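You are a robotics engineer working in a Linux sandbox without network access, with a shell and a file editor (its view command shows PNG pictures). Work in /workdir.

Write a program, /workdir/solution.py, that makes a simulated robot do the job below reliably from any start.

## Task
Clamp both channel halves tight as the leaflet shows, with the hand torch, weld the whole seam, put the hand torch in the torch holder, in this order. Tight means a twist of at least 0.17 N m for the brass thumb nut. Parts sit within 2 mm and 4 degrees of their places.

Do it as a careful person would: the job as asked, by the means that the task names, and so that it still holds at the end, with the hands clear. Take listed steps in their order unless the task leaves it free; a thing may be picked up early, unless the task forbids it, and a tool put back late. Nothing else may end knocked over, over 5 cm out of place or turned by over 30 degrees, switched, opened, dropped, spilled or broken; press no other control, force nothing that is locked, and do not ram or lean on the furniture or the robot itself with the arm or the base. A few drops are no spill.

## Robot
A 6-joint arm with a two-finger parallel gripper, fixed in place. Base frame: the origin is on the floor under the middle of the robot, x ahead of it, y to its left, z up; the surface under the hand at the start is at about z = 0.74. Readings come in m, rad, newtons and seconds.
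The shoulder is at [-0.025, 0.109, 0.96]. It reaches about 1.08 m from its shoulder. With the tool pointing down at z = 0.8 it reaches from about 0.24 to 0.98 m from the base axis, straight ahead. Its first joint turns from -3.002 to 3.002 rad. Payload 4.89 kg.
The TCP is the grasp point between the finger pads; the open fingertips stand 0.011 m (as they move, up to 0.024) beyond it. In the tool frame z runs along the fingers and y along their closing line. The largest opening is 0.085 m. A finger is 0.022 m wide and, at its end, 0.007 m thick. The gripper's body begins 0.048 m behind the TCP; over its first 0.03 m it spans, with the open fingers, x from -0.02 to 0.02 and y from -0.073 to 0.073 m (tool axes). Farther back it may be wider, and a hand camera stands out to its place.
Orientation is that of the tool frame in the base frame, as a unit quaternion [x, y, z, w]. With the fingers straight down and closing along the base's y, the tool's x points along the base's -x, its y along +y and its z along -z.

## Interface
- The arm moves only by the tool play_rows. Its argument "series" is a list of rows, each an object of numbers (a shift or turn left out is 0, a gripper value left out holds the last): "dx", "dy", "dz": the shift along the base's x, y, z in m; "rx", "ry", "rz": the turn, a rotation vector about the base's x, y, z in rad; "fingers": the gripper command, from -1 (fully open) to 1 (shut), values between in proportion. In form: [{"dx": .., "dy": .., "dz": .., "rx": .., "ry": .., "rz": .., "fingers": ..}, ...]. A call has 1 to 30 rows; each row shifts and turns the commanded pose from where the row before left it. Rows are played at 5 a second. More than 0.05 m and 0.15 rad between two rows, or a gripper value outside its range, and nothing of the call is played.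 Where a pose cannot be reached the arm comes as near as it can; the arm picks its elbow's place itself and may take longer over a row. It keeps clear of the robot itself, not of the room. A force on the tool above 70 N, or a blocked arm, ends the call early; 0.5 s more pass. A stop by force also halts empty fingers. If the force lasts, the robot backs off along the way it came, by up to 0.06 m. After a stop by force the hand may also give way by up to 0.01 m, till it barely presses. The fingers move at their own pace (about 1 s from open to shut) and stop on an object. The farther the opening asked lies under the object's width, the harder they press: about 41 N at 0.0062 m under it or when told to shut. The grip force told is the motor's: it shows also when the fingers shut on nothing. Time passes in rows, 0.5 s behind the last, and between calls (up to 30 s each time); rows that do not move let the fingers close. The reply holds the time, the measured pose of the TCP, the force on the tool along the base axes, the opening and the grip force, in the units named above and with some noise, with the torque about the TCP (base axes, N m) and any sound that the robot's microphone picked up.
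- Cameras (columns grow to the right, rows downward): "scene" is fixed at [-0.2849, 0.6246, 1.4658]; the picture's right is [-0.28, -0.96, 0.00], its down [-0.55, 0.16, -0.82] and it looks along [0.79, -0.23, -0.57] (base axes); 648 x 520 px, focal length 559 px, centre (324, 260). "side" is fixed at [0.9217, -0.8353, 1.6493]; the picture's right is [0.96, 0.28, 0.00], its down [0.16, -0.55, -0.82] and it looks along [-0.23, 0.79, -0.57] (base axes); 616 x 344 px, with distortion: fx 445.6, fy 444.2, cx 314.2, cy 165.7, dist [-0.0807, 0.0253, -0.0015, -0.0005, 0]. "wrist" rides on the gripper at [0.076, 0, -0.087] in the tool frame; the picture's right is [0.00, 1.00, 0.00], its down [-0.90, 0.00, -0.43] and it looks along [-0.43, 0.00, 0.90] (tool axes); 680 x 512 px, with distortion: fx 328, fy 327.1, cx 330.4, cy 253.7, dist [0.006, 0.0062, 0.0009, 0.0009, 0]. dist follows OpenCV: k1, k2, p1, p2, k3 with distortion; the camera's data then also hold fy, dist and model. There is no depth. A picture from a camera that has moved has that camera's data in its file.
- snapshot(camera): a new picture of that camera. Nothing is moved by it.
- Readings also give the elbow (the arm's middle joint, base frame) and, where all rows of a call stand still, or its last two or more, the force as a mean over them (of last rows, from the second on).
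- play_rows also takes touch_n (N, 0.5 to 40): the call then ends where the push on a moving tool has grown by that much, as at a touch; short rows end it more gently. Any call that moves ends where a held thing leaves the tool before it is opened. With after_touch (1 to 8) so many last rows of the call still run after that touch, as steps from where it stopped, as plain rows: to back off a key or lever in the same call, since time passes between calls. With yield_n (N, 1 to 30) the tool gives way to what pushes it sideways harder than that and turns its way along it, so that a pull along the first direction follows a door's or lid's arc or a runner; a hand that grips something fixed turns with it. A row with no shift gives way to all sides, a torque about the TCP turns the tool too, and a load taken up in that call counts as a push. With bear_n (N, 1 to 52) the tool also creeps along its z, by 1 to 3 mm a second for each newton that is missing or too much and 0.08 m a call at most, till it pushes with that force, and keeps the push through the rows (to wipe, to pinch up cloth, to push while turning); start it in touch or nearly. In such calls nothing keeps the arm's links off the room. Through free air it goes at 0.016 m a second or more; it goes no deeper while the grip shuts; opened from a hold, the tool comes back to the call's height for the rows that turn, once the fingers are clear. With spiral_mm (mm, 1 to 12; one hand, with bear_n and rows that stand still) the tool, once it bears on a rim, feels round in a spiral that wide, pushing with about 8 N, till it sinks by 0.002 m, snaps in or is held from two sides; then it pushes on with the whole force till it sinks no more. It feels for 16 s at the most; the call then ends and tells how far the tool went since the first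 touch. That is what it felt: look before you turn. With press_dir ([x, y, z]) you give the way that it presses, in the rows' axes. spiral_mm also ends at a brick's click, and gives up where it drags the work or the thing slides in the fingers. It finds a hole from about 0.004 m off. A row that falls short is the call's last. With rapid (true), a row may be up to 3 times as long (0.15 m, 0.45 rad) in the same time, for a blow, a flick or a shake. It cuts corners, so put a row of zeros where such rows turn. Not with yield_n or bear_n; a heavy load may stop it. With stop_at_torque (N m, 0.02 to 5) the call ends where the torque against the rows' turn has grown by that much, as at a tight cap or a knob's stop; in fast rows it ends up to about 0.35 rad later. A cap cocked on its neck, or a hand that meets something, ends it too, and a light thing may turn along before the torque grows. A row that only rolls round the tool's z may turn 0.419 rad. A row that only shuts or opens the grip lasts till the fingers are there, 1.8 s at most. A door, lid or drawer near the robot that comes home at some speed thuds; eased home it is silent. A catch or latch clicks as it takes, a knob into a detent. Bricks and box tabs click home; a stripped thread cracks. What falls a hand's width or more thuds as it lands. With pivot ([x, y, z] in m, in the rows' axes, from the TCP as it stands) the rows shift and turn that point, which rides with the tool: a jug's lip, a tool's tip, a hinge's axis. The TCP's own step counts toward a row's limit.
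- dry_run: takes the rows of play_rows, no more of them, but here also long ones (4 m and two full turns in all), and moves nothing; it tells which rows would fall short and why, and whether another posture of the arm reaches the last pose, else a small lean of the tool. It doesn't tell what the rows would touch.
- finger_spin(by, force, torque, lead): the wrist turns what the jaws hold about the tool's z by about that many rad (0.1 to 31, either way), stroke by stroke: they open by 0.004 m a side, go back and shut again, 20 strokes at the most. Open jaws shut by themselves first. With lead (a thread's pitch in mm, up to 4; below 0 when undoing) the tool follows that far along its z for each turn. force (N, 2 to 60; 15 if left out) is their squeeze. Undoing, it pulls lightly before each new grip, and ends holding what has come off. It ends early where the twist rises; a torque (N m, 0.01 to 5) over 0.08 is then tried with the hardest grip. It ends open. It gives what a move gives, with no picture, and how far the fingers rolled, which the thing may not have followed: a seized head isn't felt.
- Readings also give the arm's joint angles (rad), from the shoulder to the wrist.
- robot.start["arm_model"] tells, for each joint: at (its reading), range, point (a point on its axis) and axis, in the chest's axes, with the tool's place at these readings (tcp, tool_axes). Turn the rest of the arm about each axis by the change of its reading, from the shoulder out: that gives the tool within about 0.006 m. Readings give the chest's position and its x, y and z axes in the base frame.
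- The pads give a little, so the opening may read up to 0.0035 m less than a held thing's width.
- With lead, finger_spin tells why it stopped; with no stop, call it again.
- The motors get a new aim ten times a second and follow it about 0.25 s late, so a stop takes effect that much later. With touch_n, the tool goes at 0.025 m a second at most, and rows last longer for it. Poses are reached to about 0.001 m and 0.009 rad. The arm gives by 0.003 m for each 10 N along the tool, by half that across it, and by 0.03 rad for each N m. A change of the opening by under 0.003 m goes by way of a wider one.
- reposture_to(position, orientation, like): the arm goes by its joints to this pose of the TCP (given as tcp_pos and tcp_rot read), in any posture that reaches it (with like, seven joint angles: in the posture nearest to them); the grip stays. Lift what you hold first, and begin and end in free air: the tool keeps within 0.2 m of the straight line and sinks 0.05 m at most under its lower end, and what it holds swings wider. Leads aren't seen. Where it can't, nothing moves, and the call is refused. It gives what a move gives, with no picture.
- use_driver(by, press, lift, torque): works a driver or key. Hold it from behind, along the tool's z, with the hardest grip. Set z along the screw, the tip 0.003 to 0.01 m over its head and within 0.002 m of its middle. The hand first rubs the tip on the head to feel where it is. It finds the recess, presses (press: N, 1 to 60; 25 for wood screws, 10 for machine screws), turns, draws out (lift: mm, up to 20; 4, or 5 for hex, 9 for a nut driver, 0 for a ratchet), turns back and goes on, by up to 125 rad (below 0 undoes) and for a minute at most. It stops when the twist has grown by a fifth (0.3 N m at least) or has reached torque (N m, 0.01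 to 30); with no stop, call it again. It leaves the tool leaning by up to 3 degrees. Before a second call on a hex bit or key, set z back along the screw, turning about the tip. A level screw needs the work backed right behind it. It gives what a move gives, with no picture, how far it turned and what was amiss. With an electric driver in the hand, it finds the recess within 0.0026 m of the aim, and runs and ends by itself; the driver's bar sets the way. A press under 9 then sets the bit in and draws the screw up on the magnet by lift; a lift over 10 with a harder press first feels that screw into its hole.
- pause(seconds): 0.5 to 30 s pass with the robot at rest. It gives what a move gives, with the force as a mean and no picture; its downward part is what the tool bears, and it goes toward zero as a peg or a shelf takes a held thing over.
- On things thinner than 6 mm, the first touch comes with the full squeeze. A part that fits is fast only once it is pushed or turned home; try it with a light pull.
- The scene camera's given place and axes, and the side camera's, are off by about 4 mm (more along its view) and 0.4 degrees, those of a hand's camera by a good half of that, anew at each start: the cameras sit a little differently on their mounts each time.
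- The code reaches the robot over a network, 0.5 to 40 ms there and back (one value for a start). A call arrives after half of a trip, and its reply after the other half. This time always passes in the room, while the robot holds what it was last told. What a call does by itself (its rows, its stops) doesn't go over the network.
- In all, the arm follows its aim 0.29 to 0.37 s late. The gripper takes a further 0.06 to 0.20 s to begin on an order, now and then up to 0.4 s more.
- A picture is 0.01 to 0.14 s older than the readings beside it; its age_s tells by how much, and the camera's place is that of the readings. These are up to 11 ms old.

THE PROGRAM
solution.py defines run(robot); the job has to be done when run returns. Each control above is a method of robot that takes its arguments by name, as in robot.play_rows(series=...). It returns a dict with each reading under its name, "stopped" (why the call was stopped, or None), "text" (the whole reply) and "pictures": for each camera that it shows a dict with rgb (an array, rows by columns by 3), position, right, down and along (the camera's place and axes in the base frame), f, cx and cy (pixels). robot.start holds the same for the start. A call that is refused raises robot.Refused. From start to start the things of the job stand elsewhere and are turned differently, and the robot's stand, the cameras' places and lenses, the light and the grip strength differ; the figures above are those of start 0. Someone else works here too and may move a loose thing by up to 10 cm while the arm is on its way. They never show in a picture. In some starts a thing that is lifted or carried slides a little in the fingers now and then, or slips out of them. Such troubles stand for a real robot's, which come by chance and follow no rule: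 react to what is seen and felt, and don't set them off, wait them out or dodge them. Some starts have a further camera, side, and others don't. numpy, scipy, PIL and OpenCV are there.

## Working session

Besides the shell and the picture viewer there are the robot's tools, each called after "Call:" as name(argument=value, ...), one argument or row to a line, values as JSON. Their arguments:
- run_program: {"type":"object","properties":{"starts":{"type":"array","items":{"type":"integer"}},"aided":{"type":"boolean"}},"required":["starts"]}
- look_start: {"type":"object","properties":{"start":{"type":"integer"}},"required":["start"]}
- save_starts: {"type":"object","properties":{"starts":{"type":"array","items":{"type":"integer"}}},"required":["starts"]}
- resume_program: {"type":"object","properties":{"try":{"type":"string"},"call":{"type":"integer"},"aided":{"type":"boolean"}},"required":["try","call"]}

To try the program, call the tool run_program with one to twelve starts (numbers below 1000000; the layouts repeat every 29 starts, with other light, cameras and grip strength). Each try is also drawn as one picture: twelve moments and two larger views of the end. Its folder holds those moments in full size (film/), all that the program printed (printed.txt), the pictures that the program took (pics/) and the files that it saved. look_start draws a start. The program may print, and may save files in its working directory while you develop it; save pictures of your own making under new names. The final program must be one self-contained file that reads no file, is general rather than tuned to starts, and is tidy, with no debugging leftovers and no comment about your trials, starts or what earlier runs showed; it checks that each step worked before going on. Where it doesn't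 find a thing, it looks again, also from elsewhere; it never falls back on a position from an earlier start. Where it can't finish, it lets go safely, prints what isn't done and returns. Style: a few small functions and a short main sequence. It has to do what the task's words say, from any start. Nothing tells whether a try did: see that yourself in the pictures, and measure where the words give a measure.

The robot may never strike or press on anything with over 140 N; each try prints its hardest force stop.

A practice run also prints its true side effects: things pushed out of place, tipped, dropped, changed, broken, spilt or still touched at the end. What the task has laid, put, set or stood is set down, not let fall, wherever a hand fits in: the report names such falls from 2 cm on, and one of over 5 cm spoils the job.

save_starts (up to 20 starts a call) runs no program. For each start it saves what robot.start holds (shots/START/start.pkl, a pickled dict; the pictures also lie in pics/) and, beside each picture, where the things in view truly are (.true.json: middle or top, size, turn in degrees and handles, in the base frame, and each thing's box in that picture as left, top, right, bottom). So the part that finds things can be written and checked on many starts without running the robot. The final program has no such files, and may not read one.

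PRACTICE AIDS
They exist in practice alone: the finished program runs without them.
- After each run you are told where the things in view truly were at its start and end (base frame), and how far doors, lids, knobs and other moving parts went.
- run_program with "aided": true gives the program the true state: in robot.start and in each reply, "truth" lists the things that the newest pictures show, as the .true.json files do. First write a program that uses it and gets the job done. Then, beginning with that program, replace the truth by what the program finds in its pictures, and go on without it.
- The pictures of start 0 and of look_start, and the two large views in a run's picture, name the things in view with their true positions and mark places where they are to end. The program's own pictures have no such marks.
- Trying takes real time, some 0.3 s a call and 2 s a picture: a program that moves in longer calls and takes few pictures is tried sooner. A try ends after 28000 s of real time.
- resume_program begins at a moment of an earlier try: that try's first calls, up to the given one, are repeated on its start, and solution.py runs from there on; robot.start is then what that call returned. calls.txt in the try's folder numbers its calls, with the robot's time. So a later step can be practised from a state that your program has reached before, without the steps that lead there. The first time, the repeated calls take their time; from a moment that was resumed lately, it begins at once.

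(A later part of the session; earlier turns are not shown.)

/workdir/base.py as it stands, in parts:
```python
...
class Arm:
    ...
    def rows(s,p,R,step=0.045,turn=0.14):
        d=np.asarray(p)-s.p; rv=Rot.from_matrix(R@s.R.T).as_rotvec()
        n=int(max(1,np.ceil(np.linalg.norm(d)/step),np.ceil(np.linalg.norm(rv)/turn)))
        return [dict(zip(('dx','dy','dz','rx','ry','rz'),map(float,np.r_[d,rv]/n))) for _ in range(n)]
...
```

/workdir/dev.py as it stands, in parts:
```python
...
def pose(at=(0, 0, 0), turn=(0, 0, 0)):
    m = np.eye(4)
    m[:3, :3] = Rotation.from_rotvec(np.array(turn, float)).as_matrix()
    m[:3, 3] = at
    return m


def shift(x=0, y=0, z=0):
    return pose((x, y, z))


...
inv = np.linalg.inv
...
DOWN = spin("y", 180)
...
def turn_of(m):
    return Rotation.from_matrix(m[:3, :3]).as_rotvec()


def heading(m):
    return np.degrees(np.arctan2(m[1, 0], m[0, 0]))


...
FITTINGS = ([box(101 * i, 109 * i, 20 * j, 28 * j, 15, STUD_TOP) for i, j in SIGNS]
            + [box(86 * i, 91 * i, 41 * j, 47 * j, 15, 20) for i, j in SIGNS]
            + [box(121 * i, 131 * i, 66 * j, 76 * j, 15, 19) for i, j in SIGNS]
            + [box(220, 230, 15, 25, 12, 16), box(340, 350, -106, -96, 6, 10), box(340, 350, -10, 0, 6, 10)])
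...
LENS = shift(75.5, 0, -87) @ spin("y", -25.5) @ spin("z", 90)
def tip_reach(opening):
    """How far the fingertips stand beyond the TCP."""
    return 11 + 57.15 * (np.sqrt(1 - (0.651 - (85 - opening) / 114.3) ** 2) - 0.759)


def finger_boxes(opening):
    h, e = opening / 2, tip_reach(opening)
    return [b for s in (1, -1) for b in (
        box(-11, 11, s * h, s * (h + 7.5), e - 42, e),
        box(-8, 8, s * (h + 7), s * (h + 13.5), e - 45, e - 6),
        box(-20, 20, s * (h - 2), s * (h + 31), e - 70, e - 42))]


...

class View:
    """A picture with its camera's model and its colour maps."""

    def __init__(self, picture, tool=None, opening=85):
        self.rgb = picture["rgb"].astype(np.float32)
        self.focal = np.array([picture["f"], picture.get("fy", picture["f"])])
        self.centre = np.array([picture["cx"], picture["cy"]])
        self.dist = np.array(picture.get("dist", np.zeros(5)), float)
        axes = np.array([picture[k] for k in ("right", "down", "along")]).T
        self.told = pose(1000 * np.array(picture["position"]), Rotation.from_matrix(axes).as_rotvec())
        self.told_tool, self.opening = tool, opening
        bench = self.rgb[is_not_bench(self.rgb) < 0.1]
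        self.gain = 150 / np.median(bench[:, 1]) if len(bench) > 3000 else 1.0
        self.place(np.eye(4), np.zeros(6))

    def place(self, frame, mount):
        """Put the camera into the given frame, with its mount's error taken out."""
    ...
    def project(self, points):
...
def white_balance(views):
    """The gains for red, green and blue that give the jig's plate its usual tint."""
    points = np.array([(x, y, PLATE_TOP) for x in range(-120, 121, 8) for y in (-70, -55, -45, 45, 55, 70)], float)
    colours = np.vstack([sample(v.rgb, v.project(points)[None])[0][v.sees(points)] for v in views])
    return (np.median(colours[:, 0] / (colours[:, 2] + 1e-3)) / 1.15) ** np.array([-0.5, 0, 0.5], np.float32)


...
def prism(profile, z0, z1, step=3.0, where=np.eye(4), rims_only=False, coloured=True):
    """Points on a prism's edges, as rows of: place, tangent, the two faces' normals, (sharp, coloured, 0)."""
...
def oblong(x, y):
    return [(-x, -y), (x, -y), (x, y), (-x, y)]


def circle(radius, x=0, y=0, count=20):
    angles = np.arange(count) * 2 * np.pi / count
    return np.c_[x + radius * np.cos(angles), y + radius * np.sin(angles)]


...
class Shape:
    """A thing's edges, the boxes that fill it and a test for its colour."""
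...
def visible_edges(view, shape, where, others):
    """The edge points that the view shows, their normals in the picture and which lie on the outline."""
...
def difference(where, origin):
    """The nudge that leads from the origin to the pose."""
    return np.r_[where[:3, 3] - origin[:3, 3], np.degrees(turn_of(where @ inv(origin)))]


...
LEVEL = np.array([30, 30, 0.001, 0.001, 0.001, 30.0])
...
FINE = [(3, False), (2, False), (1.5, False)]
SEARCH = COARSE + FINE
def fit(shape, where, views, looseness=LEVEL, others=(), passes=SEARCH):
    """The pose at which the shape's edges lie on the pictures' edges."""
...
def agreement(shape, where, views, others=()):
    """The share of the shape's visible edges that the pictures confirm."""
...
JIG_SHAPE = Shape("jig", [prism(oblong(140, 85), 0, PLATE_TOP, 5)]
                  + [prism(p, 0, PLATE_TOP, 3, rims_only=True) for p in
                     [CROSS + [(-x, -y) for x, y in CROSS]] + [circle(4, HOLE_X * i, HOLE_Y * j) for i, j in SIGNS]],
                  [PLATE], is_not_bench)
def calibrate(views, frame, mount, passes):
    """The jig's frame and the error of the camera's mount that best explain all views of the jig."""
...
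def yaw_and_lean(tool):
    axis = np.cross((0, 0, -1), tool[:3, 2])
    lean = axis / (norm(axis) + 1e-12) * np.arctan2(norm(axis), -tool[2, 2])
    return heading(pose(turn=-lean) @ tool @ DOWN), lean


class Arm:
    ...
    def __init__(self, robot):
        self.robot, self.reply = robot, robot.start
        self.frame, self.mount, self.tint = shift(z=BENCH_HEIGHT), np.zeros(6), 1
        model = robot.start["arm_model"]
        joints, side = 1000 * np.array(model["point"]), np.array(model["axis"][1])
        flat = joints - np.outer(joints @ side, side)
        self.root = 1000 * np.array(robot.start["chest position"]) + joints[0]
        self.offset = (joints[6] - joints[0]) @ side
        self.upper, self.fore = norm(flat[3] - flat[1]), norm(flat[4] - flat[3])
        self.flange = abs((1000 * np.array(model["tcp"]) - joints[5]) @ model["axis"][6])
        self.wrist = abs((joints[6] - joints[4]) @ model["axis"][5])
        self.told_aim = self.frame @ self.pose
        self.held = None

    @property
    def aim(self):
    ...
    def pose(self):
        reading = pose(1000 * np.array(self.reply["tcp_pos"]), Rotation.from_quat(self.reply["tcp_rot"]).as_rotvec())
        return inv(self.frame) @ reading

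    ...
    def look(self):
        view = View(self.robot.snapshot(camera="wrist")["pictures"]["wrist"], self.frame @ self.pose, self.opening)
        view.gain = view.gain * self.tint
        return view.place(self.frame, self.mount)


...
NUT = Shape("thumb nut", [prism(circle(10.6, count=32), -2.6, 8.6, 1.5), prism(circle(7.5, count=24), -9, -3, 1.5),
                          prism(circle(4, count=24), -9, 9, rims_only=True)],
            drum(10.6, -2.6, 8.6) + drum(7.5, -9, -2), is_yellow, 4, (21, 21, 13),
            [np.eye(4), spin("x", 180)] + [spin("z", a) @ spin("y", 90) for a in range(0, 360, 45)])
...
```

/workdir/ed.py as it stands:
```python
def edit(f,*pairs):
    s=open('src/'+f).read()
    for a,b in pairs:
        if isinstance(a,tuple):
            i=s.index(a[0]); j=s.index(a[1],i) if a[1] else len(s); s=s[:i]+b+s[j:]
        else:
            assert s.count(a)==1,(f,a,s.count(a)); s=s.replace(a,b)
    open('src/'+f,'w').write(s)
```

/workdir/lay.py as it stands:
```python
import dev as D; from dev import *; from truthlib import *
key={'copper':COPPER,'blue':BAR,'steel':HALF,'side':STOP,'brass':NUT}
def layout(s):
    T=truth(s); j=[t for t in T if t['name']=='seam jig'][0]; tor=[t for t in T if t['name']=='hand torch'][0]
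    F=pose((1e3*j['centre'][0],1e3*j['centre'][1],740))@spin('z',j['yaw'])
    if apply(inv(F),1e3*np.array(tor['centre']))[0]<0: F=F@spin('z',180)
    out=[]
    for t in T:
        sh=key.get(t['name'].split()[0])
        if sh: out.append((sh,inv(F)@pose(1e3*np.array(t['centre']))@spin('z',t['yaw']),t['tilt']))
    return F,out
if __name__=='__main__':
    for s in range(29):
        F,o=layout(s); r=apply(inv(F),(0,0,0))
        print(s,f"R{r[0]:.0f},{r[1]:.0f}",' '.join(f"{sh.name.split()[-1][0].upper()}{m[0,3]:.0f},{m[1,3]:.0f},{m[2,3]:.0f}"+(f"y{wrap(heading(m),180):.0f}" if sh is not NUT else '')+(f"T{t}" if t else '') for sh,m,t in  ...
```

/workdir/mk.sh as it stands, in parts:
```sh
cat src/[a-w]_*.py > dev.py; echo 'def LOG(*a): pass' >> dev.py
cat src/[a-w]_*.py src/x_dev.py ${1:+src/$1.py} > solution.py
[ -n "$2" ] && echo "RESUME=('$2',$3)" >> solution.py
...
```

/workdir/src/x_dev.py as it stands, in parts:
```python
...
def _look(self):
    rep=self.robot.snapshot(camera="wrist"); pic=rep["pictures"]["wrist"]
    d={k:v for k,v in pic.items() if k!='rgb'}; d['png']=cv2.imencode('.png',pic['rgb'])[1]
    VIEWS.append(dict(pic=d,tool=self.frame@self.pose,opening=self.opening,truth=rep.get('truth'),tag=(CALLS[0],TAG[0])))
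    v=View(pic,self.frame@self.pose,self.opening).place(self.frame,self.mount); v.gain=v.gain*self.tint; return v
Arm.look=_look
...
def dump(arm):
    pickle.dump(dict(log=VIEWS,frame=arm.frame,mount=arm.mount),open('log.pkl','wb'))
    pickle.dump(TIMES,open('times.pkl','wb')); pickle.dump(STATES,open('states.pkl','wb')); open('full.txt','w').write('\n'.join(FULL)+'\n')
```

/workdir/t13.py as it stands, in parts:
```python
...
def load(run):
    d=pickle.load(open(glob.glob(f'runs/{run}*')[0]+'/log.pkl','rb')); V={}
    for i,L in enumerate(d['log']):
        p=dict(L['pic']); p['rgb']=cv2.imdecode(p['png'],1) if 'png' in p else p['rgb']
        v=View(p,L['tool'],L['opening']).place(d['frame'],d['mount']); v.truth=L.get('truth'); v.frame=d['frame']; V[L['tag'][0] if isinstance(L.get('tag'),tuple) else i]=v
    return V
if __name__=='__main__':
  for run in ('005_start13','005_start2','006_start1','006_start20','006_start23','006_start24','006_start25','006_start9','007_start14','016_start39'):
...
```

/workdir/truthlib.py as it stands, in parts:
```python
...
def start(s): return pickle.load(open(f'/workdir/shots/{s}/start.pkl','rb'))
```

View /workdir/v/a.png

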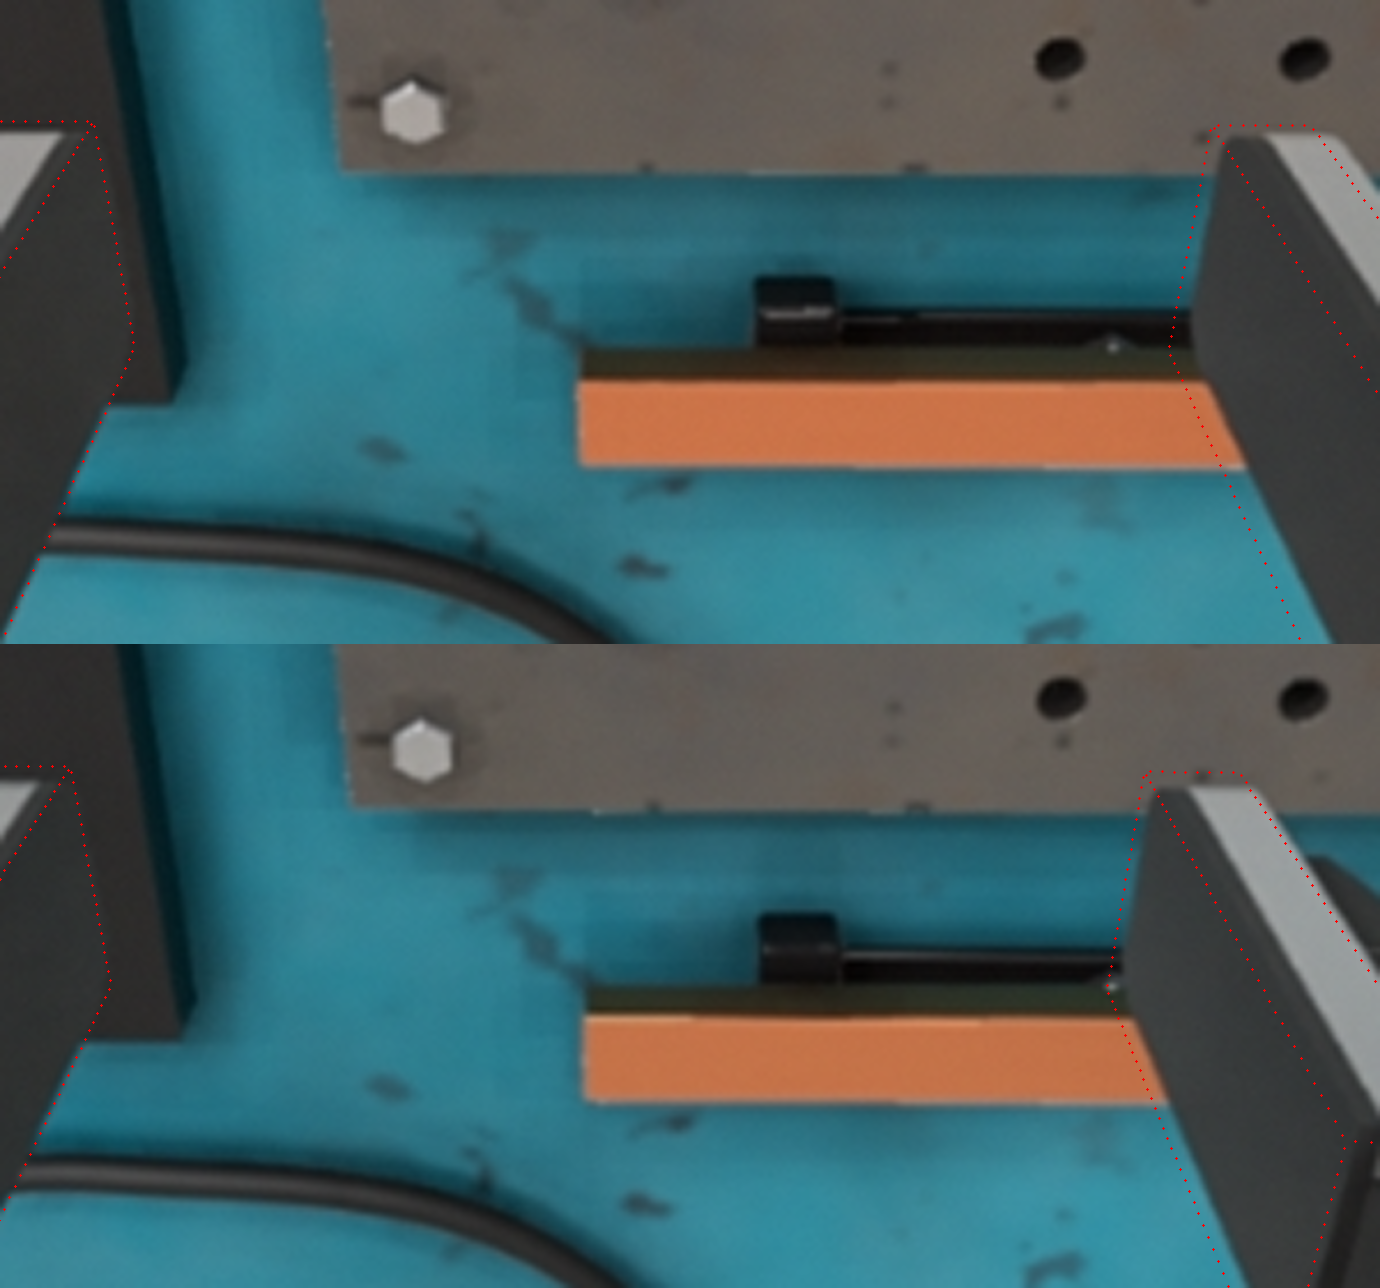

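```bash
cd /workdir; cat > t18.py <<'E'
from t13 import *
def fing(opening):
    e=tip_reach(opening); h=opening/2; rows=[]
    for s in (1,-1):
        r=prism(oblong(11,3.75),e-38,e,1.0,shift(y=s*(h+3.75)))
        p=r[:,0]; inner=abs(abs(p[:,1])-h)<.01; tip=abs(p[:,2]-e)<.01
        rows.append(r[(inner&(p[:,0]<-10.9))|(inner&tip)|(tip&(p[:,0]>10.9))])
    return Shape('f',rows,finger_boxes(opening)[:1],None)
if __name__=='__main__':
  for run in ('005_start13','005_start2','006_start1','006_start20','006_start23','006_start24','006_start25','006_start9','007_start14','016_start39','019'):
    V=list(load(run).values())[:6]
    d=pickle.load(open(glob.glob(f'runs/{run}*')[0]+'/log.pkl','rb'))
    fr,mo=calibrate(V,d['frame'],np.zeros(6),SEARCH+FINE[-1:])
    out=[]
    for mount in (mo,np.zeros(6)):
        vs=[]
        for v in V:
            v.place(v.told_tool,mount); v.hand=[]; vs.append(v)
        w=np.eye(4); sh=fing(85)
        w=fit(sh,w,vs,np.array([30,30,30,.001,.001,.001]),(),[(8,False),(5,False),(3,False),(2,False),(1.5,False)])
        out.append(w[:3,3].round(2))
    F,o=layout(int(glob.glob(f'runs/{run}*')[0].split('start')[1])%29)
    print(run,'mount',mo.round(2),'fingers cal',out[0],'raw',out[1],'frame',difference(fr,F).round(2))
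E
python3 t18.py
```

```text
005_start13 mount [ 1.93 -0.68 -1.65 -0.43 -0.03  0.09] fingers cal [ 1.65  0.48 -0.95] raw [ 0.64 -1.36  0.58] frame [-1.2   0.22  0.19 -0.04 -0.09  0.09]
005_start2 mount [ 0.5   0.68 -3.04 -0.12  0.31  0.46] fingers cal [-0.56 -0.36 -0.94] raw [-1.16 -1.01  2.22] frame [ 1.08 -0.44  0.29  0.07 -0.13 -0.02]
006_start1 mount [ 1.99  1.76 -4.37  0.13  0.08  0.14] fingers cal [-0.5  -0.28 -0.9 ] raw [-0.89 -2.29  3.69] frame [ 0.76  0.19  0.27  0.09 -0.03  0.14]
006_start20 mount [-1.72  0.98 -3.2  -0.24 -0.14 -0.06] fingers cal [ 2.02  0.04 -0.77] raw [1.72 1.9  2.76] frame [-1.57 -0.05  0.06  0.05 -0.08  0.02]
006_start23 mount [-0.17  3.72  1.91 -0.39  0.06 -0.19] fingers cal [ 0.61  1.56 -0.89] raw [ 3.61  0.87 -2.24] frame [-0.26  0.71  0.15  0.04 -0.12  0.  ]
006_start24 mount [ 2.87 -0.85 -2.26  0.16 -0.3   0.31] fingers cal [ 0.04  1.1  -0.89] raw [-1.83 -1.22  0.75] frame [-0.62  1.19  0.47  0.    0.   -0.04]
006_start25 mount [-0.71 -1.73  0.39  0.12  0.2  -0.05] fingers cal [-1.01 -0.1   0.16] raw [-2.48  0.33 -1.01] frame [ 1.33  0.94 -0.58  0.1   0.04 -0.01]
006_start9 mount [-1.45  2.64 11.56 -0.14 -0.46  0.03] fingers cal [-0.37  1.08 -0.32] raw [ 0.46 -0.3  -2.22] frame [-0.1   0.77 -0.02  0.09  0.05  0.03]
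007_start14 mount [ 0.52  1.6   0.24  0.24  0.29 -0.31] fingers cal [-0.52 -0.13 -0.8 ] raw [ 0.82 -1.14 -0.53] frame [ 0.93  0.98  0.38  0.09 -0.13 -0.01]
016_start39 mount [ 2.52  1.66 -2.85  0.23  0.29 -0.52] fingers cal [ 1.01  0.66 -1.05] raw [ 1.13 -2.5   1.97] frame [-0.63  0.56  0.4   0.08 -0.05 -0.02]
019 mount [-1.11  1.86  2.38 -0.23  0.13 -0.37] fingers cal [ 2.26  0.81 -0.63] raw [ 3.39  0.69 -3.91] frame [-1.5  -0.33  0.07  0.06 -0.05  0.11]
```

```bash
cd /workdir; cat > t19.py <<'E'
from t18 import *
for run in ('006_start20','006_start23','019'):
    VV=load(run); V=list(VV.values())
    d=pickle.load(open(glob.glob(f'runs/{run}*')[0]+'/log.pkl','rb'))
    fr,mo=calibrate(V[:6],d['frame'],np.zeros(6),SEARCH+FINE[-1:])
    print(run,mo,heading(fr))
    for v in V[:14]:
        v.place(fr,mo); j=fit(JIG_SHAPE,np.eye(4),[v],np.array([30,30,30,.001,.001,30]),FITTINGS[:4],FINE); yaw=yaw_and_lean(v.told_tool)[0]
        v.place(v.told_tool,mo); v.hand=[]
        w=fit(fing(85),np.eye(4),[v],np.array([30,30,30,.001,.001,.001]),(),[(8,False),(5,False),(3,False),(2,False),(1.5,False)])
        rel=inv(v.told_tool)@v.told
        print('  yaw',round(yaw),'tcp',v.told_tool[:3,3].round(),'jig',difference(j,np.eye(4))[[0,1,2,5]].round(2),'fing',w[:3,3].round(2),'cam',rel[:3,3].round(2),np.degrees(turn_of(inv(LENS)@rel)).round(2))
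E
python3 t19.py
```

```text
006_start20 [-1.722  0.981 -3.204 -0.24  -0.138 -0.063] -89.97582780437071
  yaw 0 tcp [ 641. -151. 1025.] jig [-0.07  0.01 -0.19  0.03] fing [ 2.23  0.05 -0.57] cam [ 77.3  -0.2 -87.2] [ 0.04  0.06 -0.06]
  yaw 0 tcp [ 676. -184.  880.] jig [-0.03  0.04  0.05 -0.04] fing [2.   0.09 0.91] cam [ 77.1  -0.2 -87.2] [ 0.02  0.05 -0.05]
  yaw 89 tcp [ 661. -111.  885.] jig [ 0.17  0.02 -0.16 -0.01] fing [ 0.7   1.65 -0.33] cam [ 75.84   1.27 -86.9 ] [-0.01  0.12 -0.03]
  yaw 0 tcp [606. -96. 922.] jig [-0.06  0.18 -0.35 -0.02] fing [ 1.88  0.06 -1.33] cam [ 76.96  -0.22 -87.78] [-0.01  0.11  0.03]
  yaw 0 tcp [678.  -6. 883.] jig [-0.14 -0.01  0.29  0.02] fing [ 2.03  0.05 -0.63] cam [ 77.22  -0.19 -87.14] [-0.05  0.02 -0.11]
  yaw -90 tcp [660. -81. 884.] jig [-0.04 -0.11  0.17 -0.01] fing [ 0.39 -1.3  -0.86] cam [ 75.4   -1.36 -87.53] [ 0.11 -0.02 -0.01]
  yaw 0 tcp [ 668.  201. 1005.] jig [ 0.32 -0.07 -0.42 -0.04] fing [ 1.96 -0.02 -0.56] cam [ 77.    -0.44 -87.1 ] [ 0.06  0.09 -0.11]
  yaw 0 tcp [ 439.  197. 1001.] jig [ 0.37  0.42 -0.53 -0.13] fing [ 1.91  0.31 -0.56] cam [ 77.1    0.11 -87.1 ] [-0.01  0.02 -0.06]
  yaw 0 tcp [ 438.  -99. 1001.] jig [-0.06  0.14 -0.16 -0.09] fing [ 1.91 -0.   -0.69] cam [ 77.1   -0.19 -87.2 ] [ 0.    0.03 -0.05]
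  yaw 0 tcp [ 769. -100. 1005.] jig [ 0.06 -0.12 -0.1  -0.  ] fing [ 2.02  0.22 -0.59] cam [ 77.03  -0.01 -87.25] [ 0.09  0.02 -0.11]
  yaw 0 tcp [ 718. -325. 1006.] jig [-0.15 -0.24 -0.61  0.05] fing [ 1.95  0.14 -0.79] cam [ 77.03   0.09 -87.35] [ 0.03 -0.02 -0.01]
  yaw 0 tcp [ 482. -347. 1000.] jig [-0.07  0.41 -0.32 -0.  ] fing [ 2.04 -0.22 -0.63] cam [ 77.15  -0.41 -87.21] [ 0.03  0.06 -0.01]
  yaw 0 tcp [ 538. -549. 1002.] jig [-0.9   0.52 -0.62 -0.08] fing [ 1.6   0.1  -0.72] cam [ 76.7  -0.1 -87.3] [ 0.05  0.03 -0.08]
  yaw 0 tcp [ 698. -552. 1004.] jig [-13.15   5.09 -14.42  -0.01] fing [ 2.1  -0.07 -0.63] cam [ 77.05  -0.35 -87.31] [ 0.11  0.08 -0.04]
006_start23 [-0.166  3.718  1.915 -0.391  0.058 -0.19 ] -44.99977604595127
  yaw 45 tcp [ 610.  376. 1023.] jig [ 0.11 -0.03  0.26 -0.04] fing [ 0.73  1.61 -0.65] cam [ 77.03   1.34 -86.67] [-0.09 -0.11  0.02]
  yaw 45 tcp [642. 380. 883.] jig [-0.25 -0.06  0.37  0.03] fing [0.43 1.55 2.68] cam [ 76.74   1.14 -87.17] [-0.07 -0.    0.09]
  yaw 135 tcp [579. 423. 883.] jig [-0.08  0.01 -0.52 -0.01] fing [-0.69  0.41  1.48] cam [ 75.57   0.03 -86.42] [-0.06 -0.11 -0.03]
  yaw 44 tcp [530. 393. 922.] jig [0.21 0.   0.02 0.  ] fing [ 0.58  1.42 -1.11] cam [ 76.93   1.09 -86.97] [-0.15 -0.08  0.01]
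  yaw 45 tcp [517. 507. 883.] jig [0.   0.03 0.04 0.02] fing [ 0.41  1.72 -0.76] cam [ 76.76   1.13 -86.7 ] [-0.13  0.05  0.02]
  yaw -45 tcp [558. 445. 883.] jig [ 0.11 -0.04 -0.21 -0.04] fing [ 1.59  0.14 -0.75] cam [ 77.82  -0.35 -86.85] [-0.05  0.08  0.16]
  yaw 45 tcp [ 366.  651. 1003.] jig [ 0.31  0.34  0.26 -0.07] fing [ 0.29  1.42 -0.92] cam [ 76.58   1.1  -86.9 ] [-0.1  -0.04  0.11]
  yaw 45 tcp [ 206.  489. 1001.] jig [0.61 0.48 0.55 0.13] fing [ 0.69  1.24 -0.65] cam [ 77.01   0.96 -86.7 ] [-0.1  -0.04  0.12]
  yaw 45 tcp [ 416.  277. 1004.] jig [0.06 0.27 0.77 0.06] fing [ 0.3   1.32 -0.84] cam [ 76.65   1.03 -86.9 ] [-0.1  -0.05  0.1 ]
  yaw 45 tcp [ 650.  512. 1004.] jig [ 0.22  0.1  -0.55  0.12] fing [ 0.64  1.35 -0.68] cam [ 76.93   1.03 -86.7 ] [-0.1  -0.02  0.13]
  yaw 45 tcp [ 770.  319. 1004.] jig [ 0.13  0.25 -0.37  0.  ] fing [ 0.48  1.6  -0.64] cam [ 76.79   1.3  -86.67] [-0.12 -0.07  0.03]
  yaw 45 tcp [ 621.  127. 1003.] jig [-0.27  0.9  -0.1  -0.  ] fing [ 0.28  1.58 -0.83] cam [ 76.6    1.11 -86.96] [-0.12 -0.01 -0.04]
  yaw 45 tcp [ 805.   30. 1004.] jig [-0.09  0.05 -0.17  0.07] fing [ 0.62  1.36 -0.6 ] cam [ 77.03   1.06 -86.49] [-0.16 -0.01  0.13]
  yaw 45 tcp [ 899.  140. 1003.] jig [-0.95  0.27 -2.02  0.1 ] fing [ 0.49  0.95 -0.7 ] cam [ 76.69   0.63 -86.94] [-0.05 -0.06  0.04]
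019 [-1.111  1.857  2.378 -0.233  0.132 -0.374] -44.88975101565749
  yaw 45 tcp [ 565.  346. 1022.] jig [ 0.04 -0.1   0.16  0.02] fing [ 2.53  1.01 -0.43] cam [ 77.32   0.72 -87.16] [ 0.01 -0.01 -0.  ]
  yaw 45 tcp [608. 344. 883.] jig [-0.15  0.03  0.13  0.  ] fing [ 1.94  0.87 -0.65] cam [ 76.68   0.59 -87.53] [ 0.08 -0.01  0.02]
  yaw 135 tcp [543. 387. 883.] jig [ 0.07 -0.03 -0.17  0.  ] fing [ 0.36  1.85 -0.29] cam [ 75.22   1.53 -87.14] [0.03 0.04 0.12]
  yaw 45 tcp [494. 359. 924.] jig [ 0.21  0.22 -0.49  0.06] fing [ 2.37  0.71 -0.92] cam [ 77.08   0.3  -87.62] [ 0.01  0.03 -0.04]
  yaw 45 tcp [480. 471. 884.] jig [-0.02  0.01  0.08 -0.04] fing [ 2.31  0.78 -0.5 ] cam [ 77.15   0.38 -87.14] [-0.    0.03 -0.01]
  yaw -45 tcp [523. 407. 883.] jig [-0.09 -0.06  0.06 -0.06] fing [ 1.11 -1.   -0.75] cam [ 75.86  -1.24 -87.37] [ 0.07 -0.02  0.02]
  yaw 45 tcp [ 332.  613. 1004.] jig [0.03 0.81 0.2  0.06] fing [ 2.21  0.76 -0.66] cam [ 76.87   0.48 -87.36] [ 0.12 -0.01  0.02]
  yaw 45 tcp [ 167.  453. 1004.] jig [0.46 1.34 0.26 0.01] fing [ 2.07  0.48 -0.38] cam [ 76.86   0.17 -87.  ] [0.03 0.02 0.05]
  yaw 45 tcp [ 380.  239. 1001.] jig [-0.22  0.21  0.05 -0.01] fing [ 2.18  0.64 -0.42] cam [ 76.94   0.47 -87.16] [ 0.09 -0.05 -0.  ]
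  yaw 45 tcp [ 585.   90. 1004.] jig [-0.61 -0.19 -0.8   0.04] fing [ 2.34  0.85 -0.59] cam [ 77.06   0.54 -87.34] [0.12 0.05 0.05]
  yaw 45 tcp [ 769.   -7. 1002.] jig [-0.94 -0.22 -1.14 -0.01] fing [ 2.26  0.52 -0.45] cam [ 76.98   0.18 -87.24] [0.11 0.06 0.04]
  yaw 45 tcp [ 885.  105. 1002.] jig [-15.45   4.91 -17.33   0.1 ] fing [ 2.13  0.69 -0.01] cam [ 76.77   0.25 -87.24] [0.12 0.07 0.04]
  yaw 45 tcp [ 733.  280. 1001.] jig [ 0.38 -0.49 -0.27  0.05] fing [ 2.75  0.42 -0.4 ] cam [ 77.34   0.13 -87.2 ] [ 0.16 -0.    0.02]
  yaw 45 tcp [ 615.  472. 1004.] jig [ 0.27  0.1  -0.5  -0.07] fing [ 2.22  0.79 -0.68] cam [ 76.94   0.61 -87.36] [ 0.08 -0.06  0.03]
```

```bash
cd /workdir && cat > t20.py <<'E'
from t18 import *
for run in ('005_start13','005_start2','006_start1','006_start20','006_start23','006_start24','006_start25','006_start9','007_start14','016_start39','019'):
    V=list(load(run).values())[:6]
    d=pickle.load(open(glob.glob(f'runs/{run}*')[0]+'/log.pkl','rb'))
    F,o=layout(int(glob.glob(f'runs/{run}*')[0].split('start')[1])%29)
    T0=[v.told.copy() for v in V]
    for mode in 'ABC':
        for v,t in zip(V,T0):
            v.told=t.copy()
            if mode=='B': v.told=v.told_tool@LENS
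            if mode=='C': v.told[:3,3]=(v.told_tool@LENS)[:3,3]
        fr,mo=calibrate(V,d['frame'],np.zeros(6),SEARCH+FINE[-1:])
        res=[difference(fit(JIG_SHAPE,np.eye(4),[v],np.array([30,30,30,.001,.001,30]),FITTINGS[:4],FINE),np.eye(4))[[0,1,2,5]] for v in V]
        ag=agreement(JIG_SHAPE,np.eye(4),V,FITTINGS[:4])
        for v in V: v.place(v.told_tool,mo); v.hand=[]
        w=fit(fing(85),np.eye(4),V,np.array([30,30,30,.001,.001,.001]),(),[(8,False),(5,False),(3,False),(2,False),(1.5,False)])
        for v in V: v.place(fr,mo)
        print(run,mode,'ag %.2f'%ag,'res',np.std(res,0).round(2),'fing',w[:3,3].round(2),'frame',difference(fr,F).round(2))
E
python3 t20.py
```

```text
005_start13 A ag 0.96 res [0.17 0.07 0.27 0.04] fing [ 1.65  0.48 -0.95] frame [-1.2   0.22  0.19 -0.04 -0.09  0.09]
005_start13 B ag 0.96 res [0.1  0.06 0.21 0.04] fing [ 0.56  0.1  -0.53] frame [-0.04  0.02 -0.09  0.04 -0.09  0.01]
005_start13 C ag 0.96 res [0.13 0.05 0.22 0.03] fing [ 0.56 -0.07 -0.35] frame [-0.11 -0.39 -0.14 -0.06 -0.08  0.06]
005_start2 A ag 0.94 res [0.1  0.14 0.37 0.04] fing [-0.56 -0.36 -0.94] frame [ 1.08 -0.44  0.29  0.07 -0.13 -0.02]
005_start2 B ag 0.94 res [0.17 0.09 0.28 0.05] fing [ 0.33  0.01 -0.77] frame [-0.02 -0.13  0.09 -0.02 -0.08  0.01]
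005_start2 C ag 0.94 res [0.22 0.13 0.3  0.04] fing [ 0.1   0.28 -0.35] frame [ 0.48  0.29 -0.27  0.03 -0.14  0.15]
006_start1 A ag 0.94 res [0.09 0.05 0.18 0.06] fing [-0.5  -0.28 -0.9 ] frame [ 0.76  0.19  0.27  0.09 -0.03  0.14]
006_start1 B ag 0.94 res [0.21 0.16 0.24 0.08] fing [-0.28  0.32 -0.29] frame [-0.31 -0.16 -0.2  -0.05  0.07  0.03]
006_start1 C ag 0.94 res [0.12 0.07 0.27 0.05] fing [ 0.57  0.14 -1.06] frame [-0.35 -0.28  0.42  0.1  -0.05 -0.05]
006_start20 A ag 0.95 res [0.1  0.09 0.22 0.02] fing [ 2.02  0.04 -0.77] frame [-1.57 -0.05  0.06  0.05 -0.08  0.02]
006_start20 B ag 0.96 res [0.23 0.08 0.18 0.03] fing [ 0.11  0.31 -0.28] frame [-0.01  0.04 -0.27 -0.04 -0.01  0.08]
006_start20 C ag 0.95 res [0.18 0.1  0.2  0.02] fing [ 0.62  0.17 -0.5 ] frame [-0.2   0.26 -0.14  0.1  -0.07 -0.01]
006_start23 A ag 0.96 res [0.15 0.03 0.29 0.03] fing [ 0.61  1.56 -0.89] frame [-0.26  0.71  0.15  0.04 -0.12  0.  ]
006_start23 B ag 0.96 res [0.16 0.06 0.28 0.03] fing [ 0.25  0.47 -0.43] frame [ 0.41 -0.29 -0.22 -0.09 -0.02  0.04]
006_start23 C ag 0.96 res [0.15 0.04 0.26 0.03] fing [ 0.04  0.01 -0.92] frame [ 0.66  0.02  0.34  0.02 -0.02 -0.01]
006_start24 A ag 0.89 res [0.06 0.08 0.17 0.04] fing [ 0.04  1.1  -0.89] frame [-0.62  1.19  0.47  0.    0.   -0.04]
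006_start24 B ag 0.88 res [0.1  0.09 0.24 0.08] fing [0.32 0.   0.02] frame [-0.15  0.37 -0.53  0.01  0.04 -0.09]
006_start24 C ag 0.88 res [0.09 0.11 0.24 0.03] fing [ 0.65  0.02 -0.85] frame [-0.24  0.1   0.4   0.03 -0.01  0.01]
006_start25 A ag 0.96 res [0.12 0.07 0.14 0.04] fing [-1.01 -0.1   0.16] frame [ 1.33  0.94 -0.58  0.1   0.04 -0.01]
006_start25 B ag 0.96 res [0.11 0.07 0.16 0.07] fing [ 0.43 -0.07 -1.22] frame [ 0.37 -0.08  0.55  0.11 -0.05  0.  ]
006_start25 C ag 0.96 res [0.07 0.04 0.11 0.03] fing [ 0.25  0.14 -0.23] frame [ 0.45  0.13 -0.39  0.1   0.    0.04]
006_start9 A ag 0.96 res [0.11 0.06 0.16 0.02] fing [-0.37  1.08 -0.32] frame [-0.1   0.77 -0.02  0.09  0.05  0.03]
006_start9 B ag 0.95 res [0.2  0.07 0.13 0.05] fing [ 0.54 -0.29 -0.58] frame [-0.03 -0.56 -0.11  0.11  0.04 -0.06]
006_start9 C ag 0.96 res [0.08 0.08 0.14 0.03] fing [0.5  0.26 0.31] frame [-0.19 -0.18 -0.76  0.13  0.05  0.11]
007_start14 A ag 0.93 res [0.17 0.03 0.14 0.04] fing [-0.52 -0.13 -0.8 ] frame [ 0.93  0.98  0.38  0.09 -0.13 -0.01]
007_start14 B ag 0.94 res [0.16 0.05 0.18 0.04] fing [ 1.11  0.05 -1.24] frame [-0.09  0.19  0.7   0.2  -0.13  0.08]
007_start14 C ag 0.93 res [0.24 0.02 0.16 0.03] fing [ 0.58  0.01 -1.11] frame [ 0.01  0.02  0.41  0.08 -0.12 -0.03]
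016_start39 A ag 0.95 res [0.1  0.03 0.06 0.05] fing [ 1.01  0.66 -1.05] frame [-0.63  0.56  0.4   0.08 -0.05 -0.02]
016_start39 B ag 0.95 res [0.13 0.1  0.14 0.05] fing [ 1.    0.25 -0.45] frame [-0.04  0.08 -0.04  0.06 -0.11 -0.02]
016_start39 C ag 0.95 res [0.14 0.08 0.16 0.05] fing [ 0.7   0.01 -0.44] frame [ 0.11  0.   -0.05  0.08 -0.09  0.05]
019 A ag 0.96 res [0.12 0.1  0.23 0.04] fing [ 2.26  0.81 -0.63] frame [-1.5  -0.33  0.07  0.06 -0.05  0.11]
019 B ag 0.96 res [0.08 0.07 0.13 0.06] fing [ 0.41  0.42 -0.71] frame [-0.23  0.5   0.28  0.08  0.    0.09]
019 C ag 0.96 res [0.1  0.04 0.14 0.05] fing [ 0.24  0.25 -1.  ] frame [-0.32  0.46  0.43  0.04  0.06 -0.02]
```

```bash
cd /workdir && python3 - <<'E'
from ed import edit
edit('b_view.py',
('''class View:
    """A picture with its camera's model and its colour maps."""

    def __init__(self, picture, tool=None, opening=85):
''','''def camera_pose(picture):
    axes = np.array([picture[k] for k in ("right", "down", "along")]).T
    return pose(1000 * np.array(picture["position"]), Rotation.from_matrix(axes).as_rotvec())


class View:
    """A picture with its camera's model. The hand's camera is placed by the tool's pose and its lens on it."""

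    def __init__(self, picture, tool=None, lens=None, opening=85):
'''),
('''        axes = np.array([picture[k] for k in ("right", "down", "along")]).T
        self.told = pose(1000 * np.array(picture["position"]), Rotation.from_matrix(axes).as_rotvec())
''','''        self.told = camera_pose(picture) if tool is None else tool @ lens
'''))
edit('d_arm.py',
('''        self.held = None

''','''        self.lens = inv(self.told_aim) @ camera_pose(robot.start["pictures"]["wrist"])
        self.held = None

'''),
('''        view = View(self.robot.snapshot(camera="wrist")["pictures"]["wrist"], self.frame @ self.pose, self.opening)
''','''        self.reply = self.robot.snapshot(camera="wrist")
        view = View(self.reply["pictures"]["wrist"], self.frame @ self.pose, self.lens, self.opening)
'''))
edit('x_dev.py',
('''rep=self.robot.snapshot(camera="wrist"); pic''','''rep=self.reply=self.robot.snapshot(camera="wrist"); pic'''),
('''v=View(pic,self.frame@self.pose,self.opening)''','''v=View(pic,self.frame@self.pose,self.lens,self.opening)'''),
('''frame=arm.frame,mount=arm.mount),''','''frame=arm.frame,mount=arm.mount,lens=arm.lens),'''))
s=open('t13.py').read()
s=s.replace("""        v=View(p,L['tool'],L['opening']).place(d['frame'],d['mount']);""","""        v=View(p,L['tool'],d.get('lens',LENS),L['opening']).place(d['frame'],d['mount']);""")
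s=s.replace("""    return V
""","""    vs=list(V.values())
    if 'lens' not in d and len(vs)>5 and int(run[:3]) in (5,6,7,16,19):
        fr,mo=calibrate(vs[:6],d['frame'],np.zeros(6),SEARCH+FINE[-1:]); tint=white_balance(vs[:6])
        for v in vs: v.place(fr,mo); v.frame=fr; v.mount=mo; v.gain=v.gain*tint
    elif 'lens' in d:
        for v in vs: v.mount=d['mount']
        if len(vs)>5 and min(V)<5:
            tint=white_balance(vs[:6])
            for v in vs: v.gain=v.gain*tint
    return V
""",1)
open('t13.py','w').write(s)
E
sh mk.sh; grep -h "in hand\|slip\|left the tool" runs/01[678]*/full.txt | grep -v torch | cut -c1-200; python3 - <<'E'
import pickle,glob,numpy as np
from dev import *
np.set_printoptions(precision=2,suppress=True)
for f in sorted(glob.glob('/workdir/shots/*/start.pkl'))[::4]:
    st=pickle.load(open(f,'rb')); t=pose(1000*np.array(st['tcp_pos']),Rotation.from_quat(st['tcp_rot']).as_rotvec())
    print(f.split('/')[-2],difference(inv(t)@camera_pose(st['pictures']['wrist']),LENS),st['pictures']['wrist']['rgb'].shape,st['pictures']['wrist']['f'])
E
grep -n "snapshot" runs/019*/calls.txt | head -2
```

```text
[40] in hand [ 0.21 -0.5  -0.    0.   -0.   -0.04] 0.84 0.84
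[56]   > play_rows {} t 117.70 F [0.0, -1.3, -1.0] M [0.16, -0.01, -0.02] w 0.00 | stopped in row 8: the held thing left the tool; the commanded pose is now the measured one
[56] TROUBLE stopped on the way: stopped in row 8: the held thing left the tool; the commanded pose is now the measured one
[84] in hand [-0.89 -0.66  4.62  0.01  2.74 -0.4 ] 0.64 0.53
[89] in hand [-0.58  0.21  0.   -0.   -0.    0.18] 0.64 0.64
[127]   > play_rows {} t 258.10 F [0.1, -1.5, 0.0] M [0.08, 0.02, 0.0] w 0.00 | stopped in row 9: the held thing left the tool; the commanded pose is now the measured one
[127] TROUBLE stopped on the way: stopped in row 9: the held thing left the tool; the commanded pose is now the measured one
[154] in hand [-1.41 -0.14  4.54 -0.01  3.38 -0.18] 0.68 0.58
[165]   > play_rows {} t 316.40 F [0.5, -0.4, -0.1] M [-0.01, 0.0, -0.02] w 0.00 | stopped in row 11: the held thing left the tool; the commanded pose is now the measured one
[165] TROUBLE stopped on the way: stopped in row 11: the held thing left the tool; the commanded pose is now the measured one
[137] in hand [-0.2   0.73 -0.   -0.   -0.   -0.36] 0.87 0.87
[152] in hand [-0.24  0.93 -0.   -0.   -0.    0.13] 0.89 0.89
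[164] in hand [-0.27  0.81 -0.   -0.   -0.   -0.14] 0.91 0.91
[176] in hand [ 0.69  0.76 -0.    0.   -0.    0.16] 0.90 0.90
[189] in hand [-0.08 -0.03 -0.    0.   -0.   -0.05] 0.74 0.74
[203] in hand [ 0.22  0.19 -0.    0.   -0.   -0.18] 0.77 0.77
[215] in hand [ 0.02 -0.23  0.    0.    0.   -0.  ] 0.57 0.57
[229] in hand [0.24 0.09 0.   0.   0.   0.  ] 0.60 0.60
[243] in hand [0.2  0.04 0.   0.   0.   0.  ] 0.63 0.63
[257] in hand [ 0.62  0.12 -0.    0.   -0.   -0.04] 0.72 0.72
[269] in hand [ 0.07 -0.01  0.    0.   -0.   -0.02] 0.75 0.75
[281] in hand [ 0.12 -0.1   0.    0.   -0.   -0.04] 0.77 0.77
0 [ 0.9  -0.2  -0.1   0.05 -0.1   0.03] (512, 680, 3) 328.0
12 [-1.1   0.   -0.1   0.07  0.03  0.05] (512, 680, 3) 328.0
16 [ 0.8   1.2  -0.3   0.03  0.06 -0.06] (512, 680, 3) 328.0
2 [-0.4  -0.57 -0.4  -0.11 -0.08  0.02] (512, 680, 3) 328.0
23 [ 1.9   0.6   0.1  -0.07 -0.06  0.09] (512, 680, 3) 328.0
27 [1.   0.8  0.   0.1  0.01 0.03] (512, 680, 3) 328.0
5 [ 0.2  -0.9  -0.4   0.02  0.05  0.09] (512, 680, 3) 328.0
9 [-0.4   0.9   0.   -0.09  0.06 -0.03] (512, 680, 3) 328.0
1:1 0.0 s snapshot
3:3 5.3 s snapshot
```

```bash
cd /workdir && cat > t15.py <<'E'
from t13 import *
V=load('019')
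def draw(v,shape,where,im,col,o,k):
    l,p,n,out=visible_edges(v,shape,where,())
    for q in p: cv2.circle(im,tuple(((q-o+0.5)*k).astype(int)),1,col,-1)
ims=[]
for c,at in ((162,(-2.9,0,22.3)),(204,(-1.8,0,22.3)),(153,None),(221,None)):
    v=V[c]
    if at: exp=v.tool@shift(*at)@DOWN
    else:
        exp=shift(-106.2,-136.4,9) if c==153 else shift(105,24,46.3)
        exp=fit(NUT,exp,[v],LEVEL,(),SEARCH[2:])
    t=v.project(exp[None,:3,3])[0].astype(int); o=t-(45,40)
    cr=v.rgb.astype(np.uint8)[o[1]:o[1]+85,o[0]:o[0]+90]; k=7.5
    im=cv2.resize(cr,None,fx=k,fy=k,interpolation=cv2.INTER_CUBIC)
    print(exp[:3,3],agreement(NUT,exp,[v]))
    draw(v,NUT,exp,im,(255,0,0),o,k); ims.append(im)
cv2.imwrite('v/a.png',np.vstack([np.hstack(ims[:2]),np.hstack(ims[2:])])[...,::-1])
E
python3 t15.py
```

```text
[102.931  20.432  51.689] 0.4122303626057496
[104.037  23.087  54.401] 0.47306293449821446
[-105.927 -137.58     9.   ] 0.7371426902419386
[104.814  24.316  46.3  ] 0.6698697204805876
```

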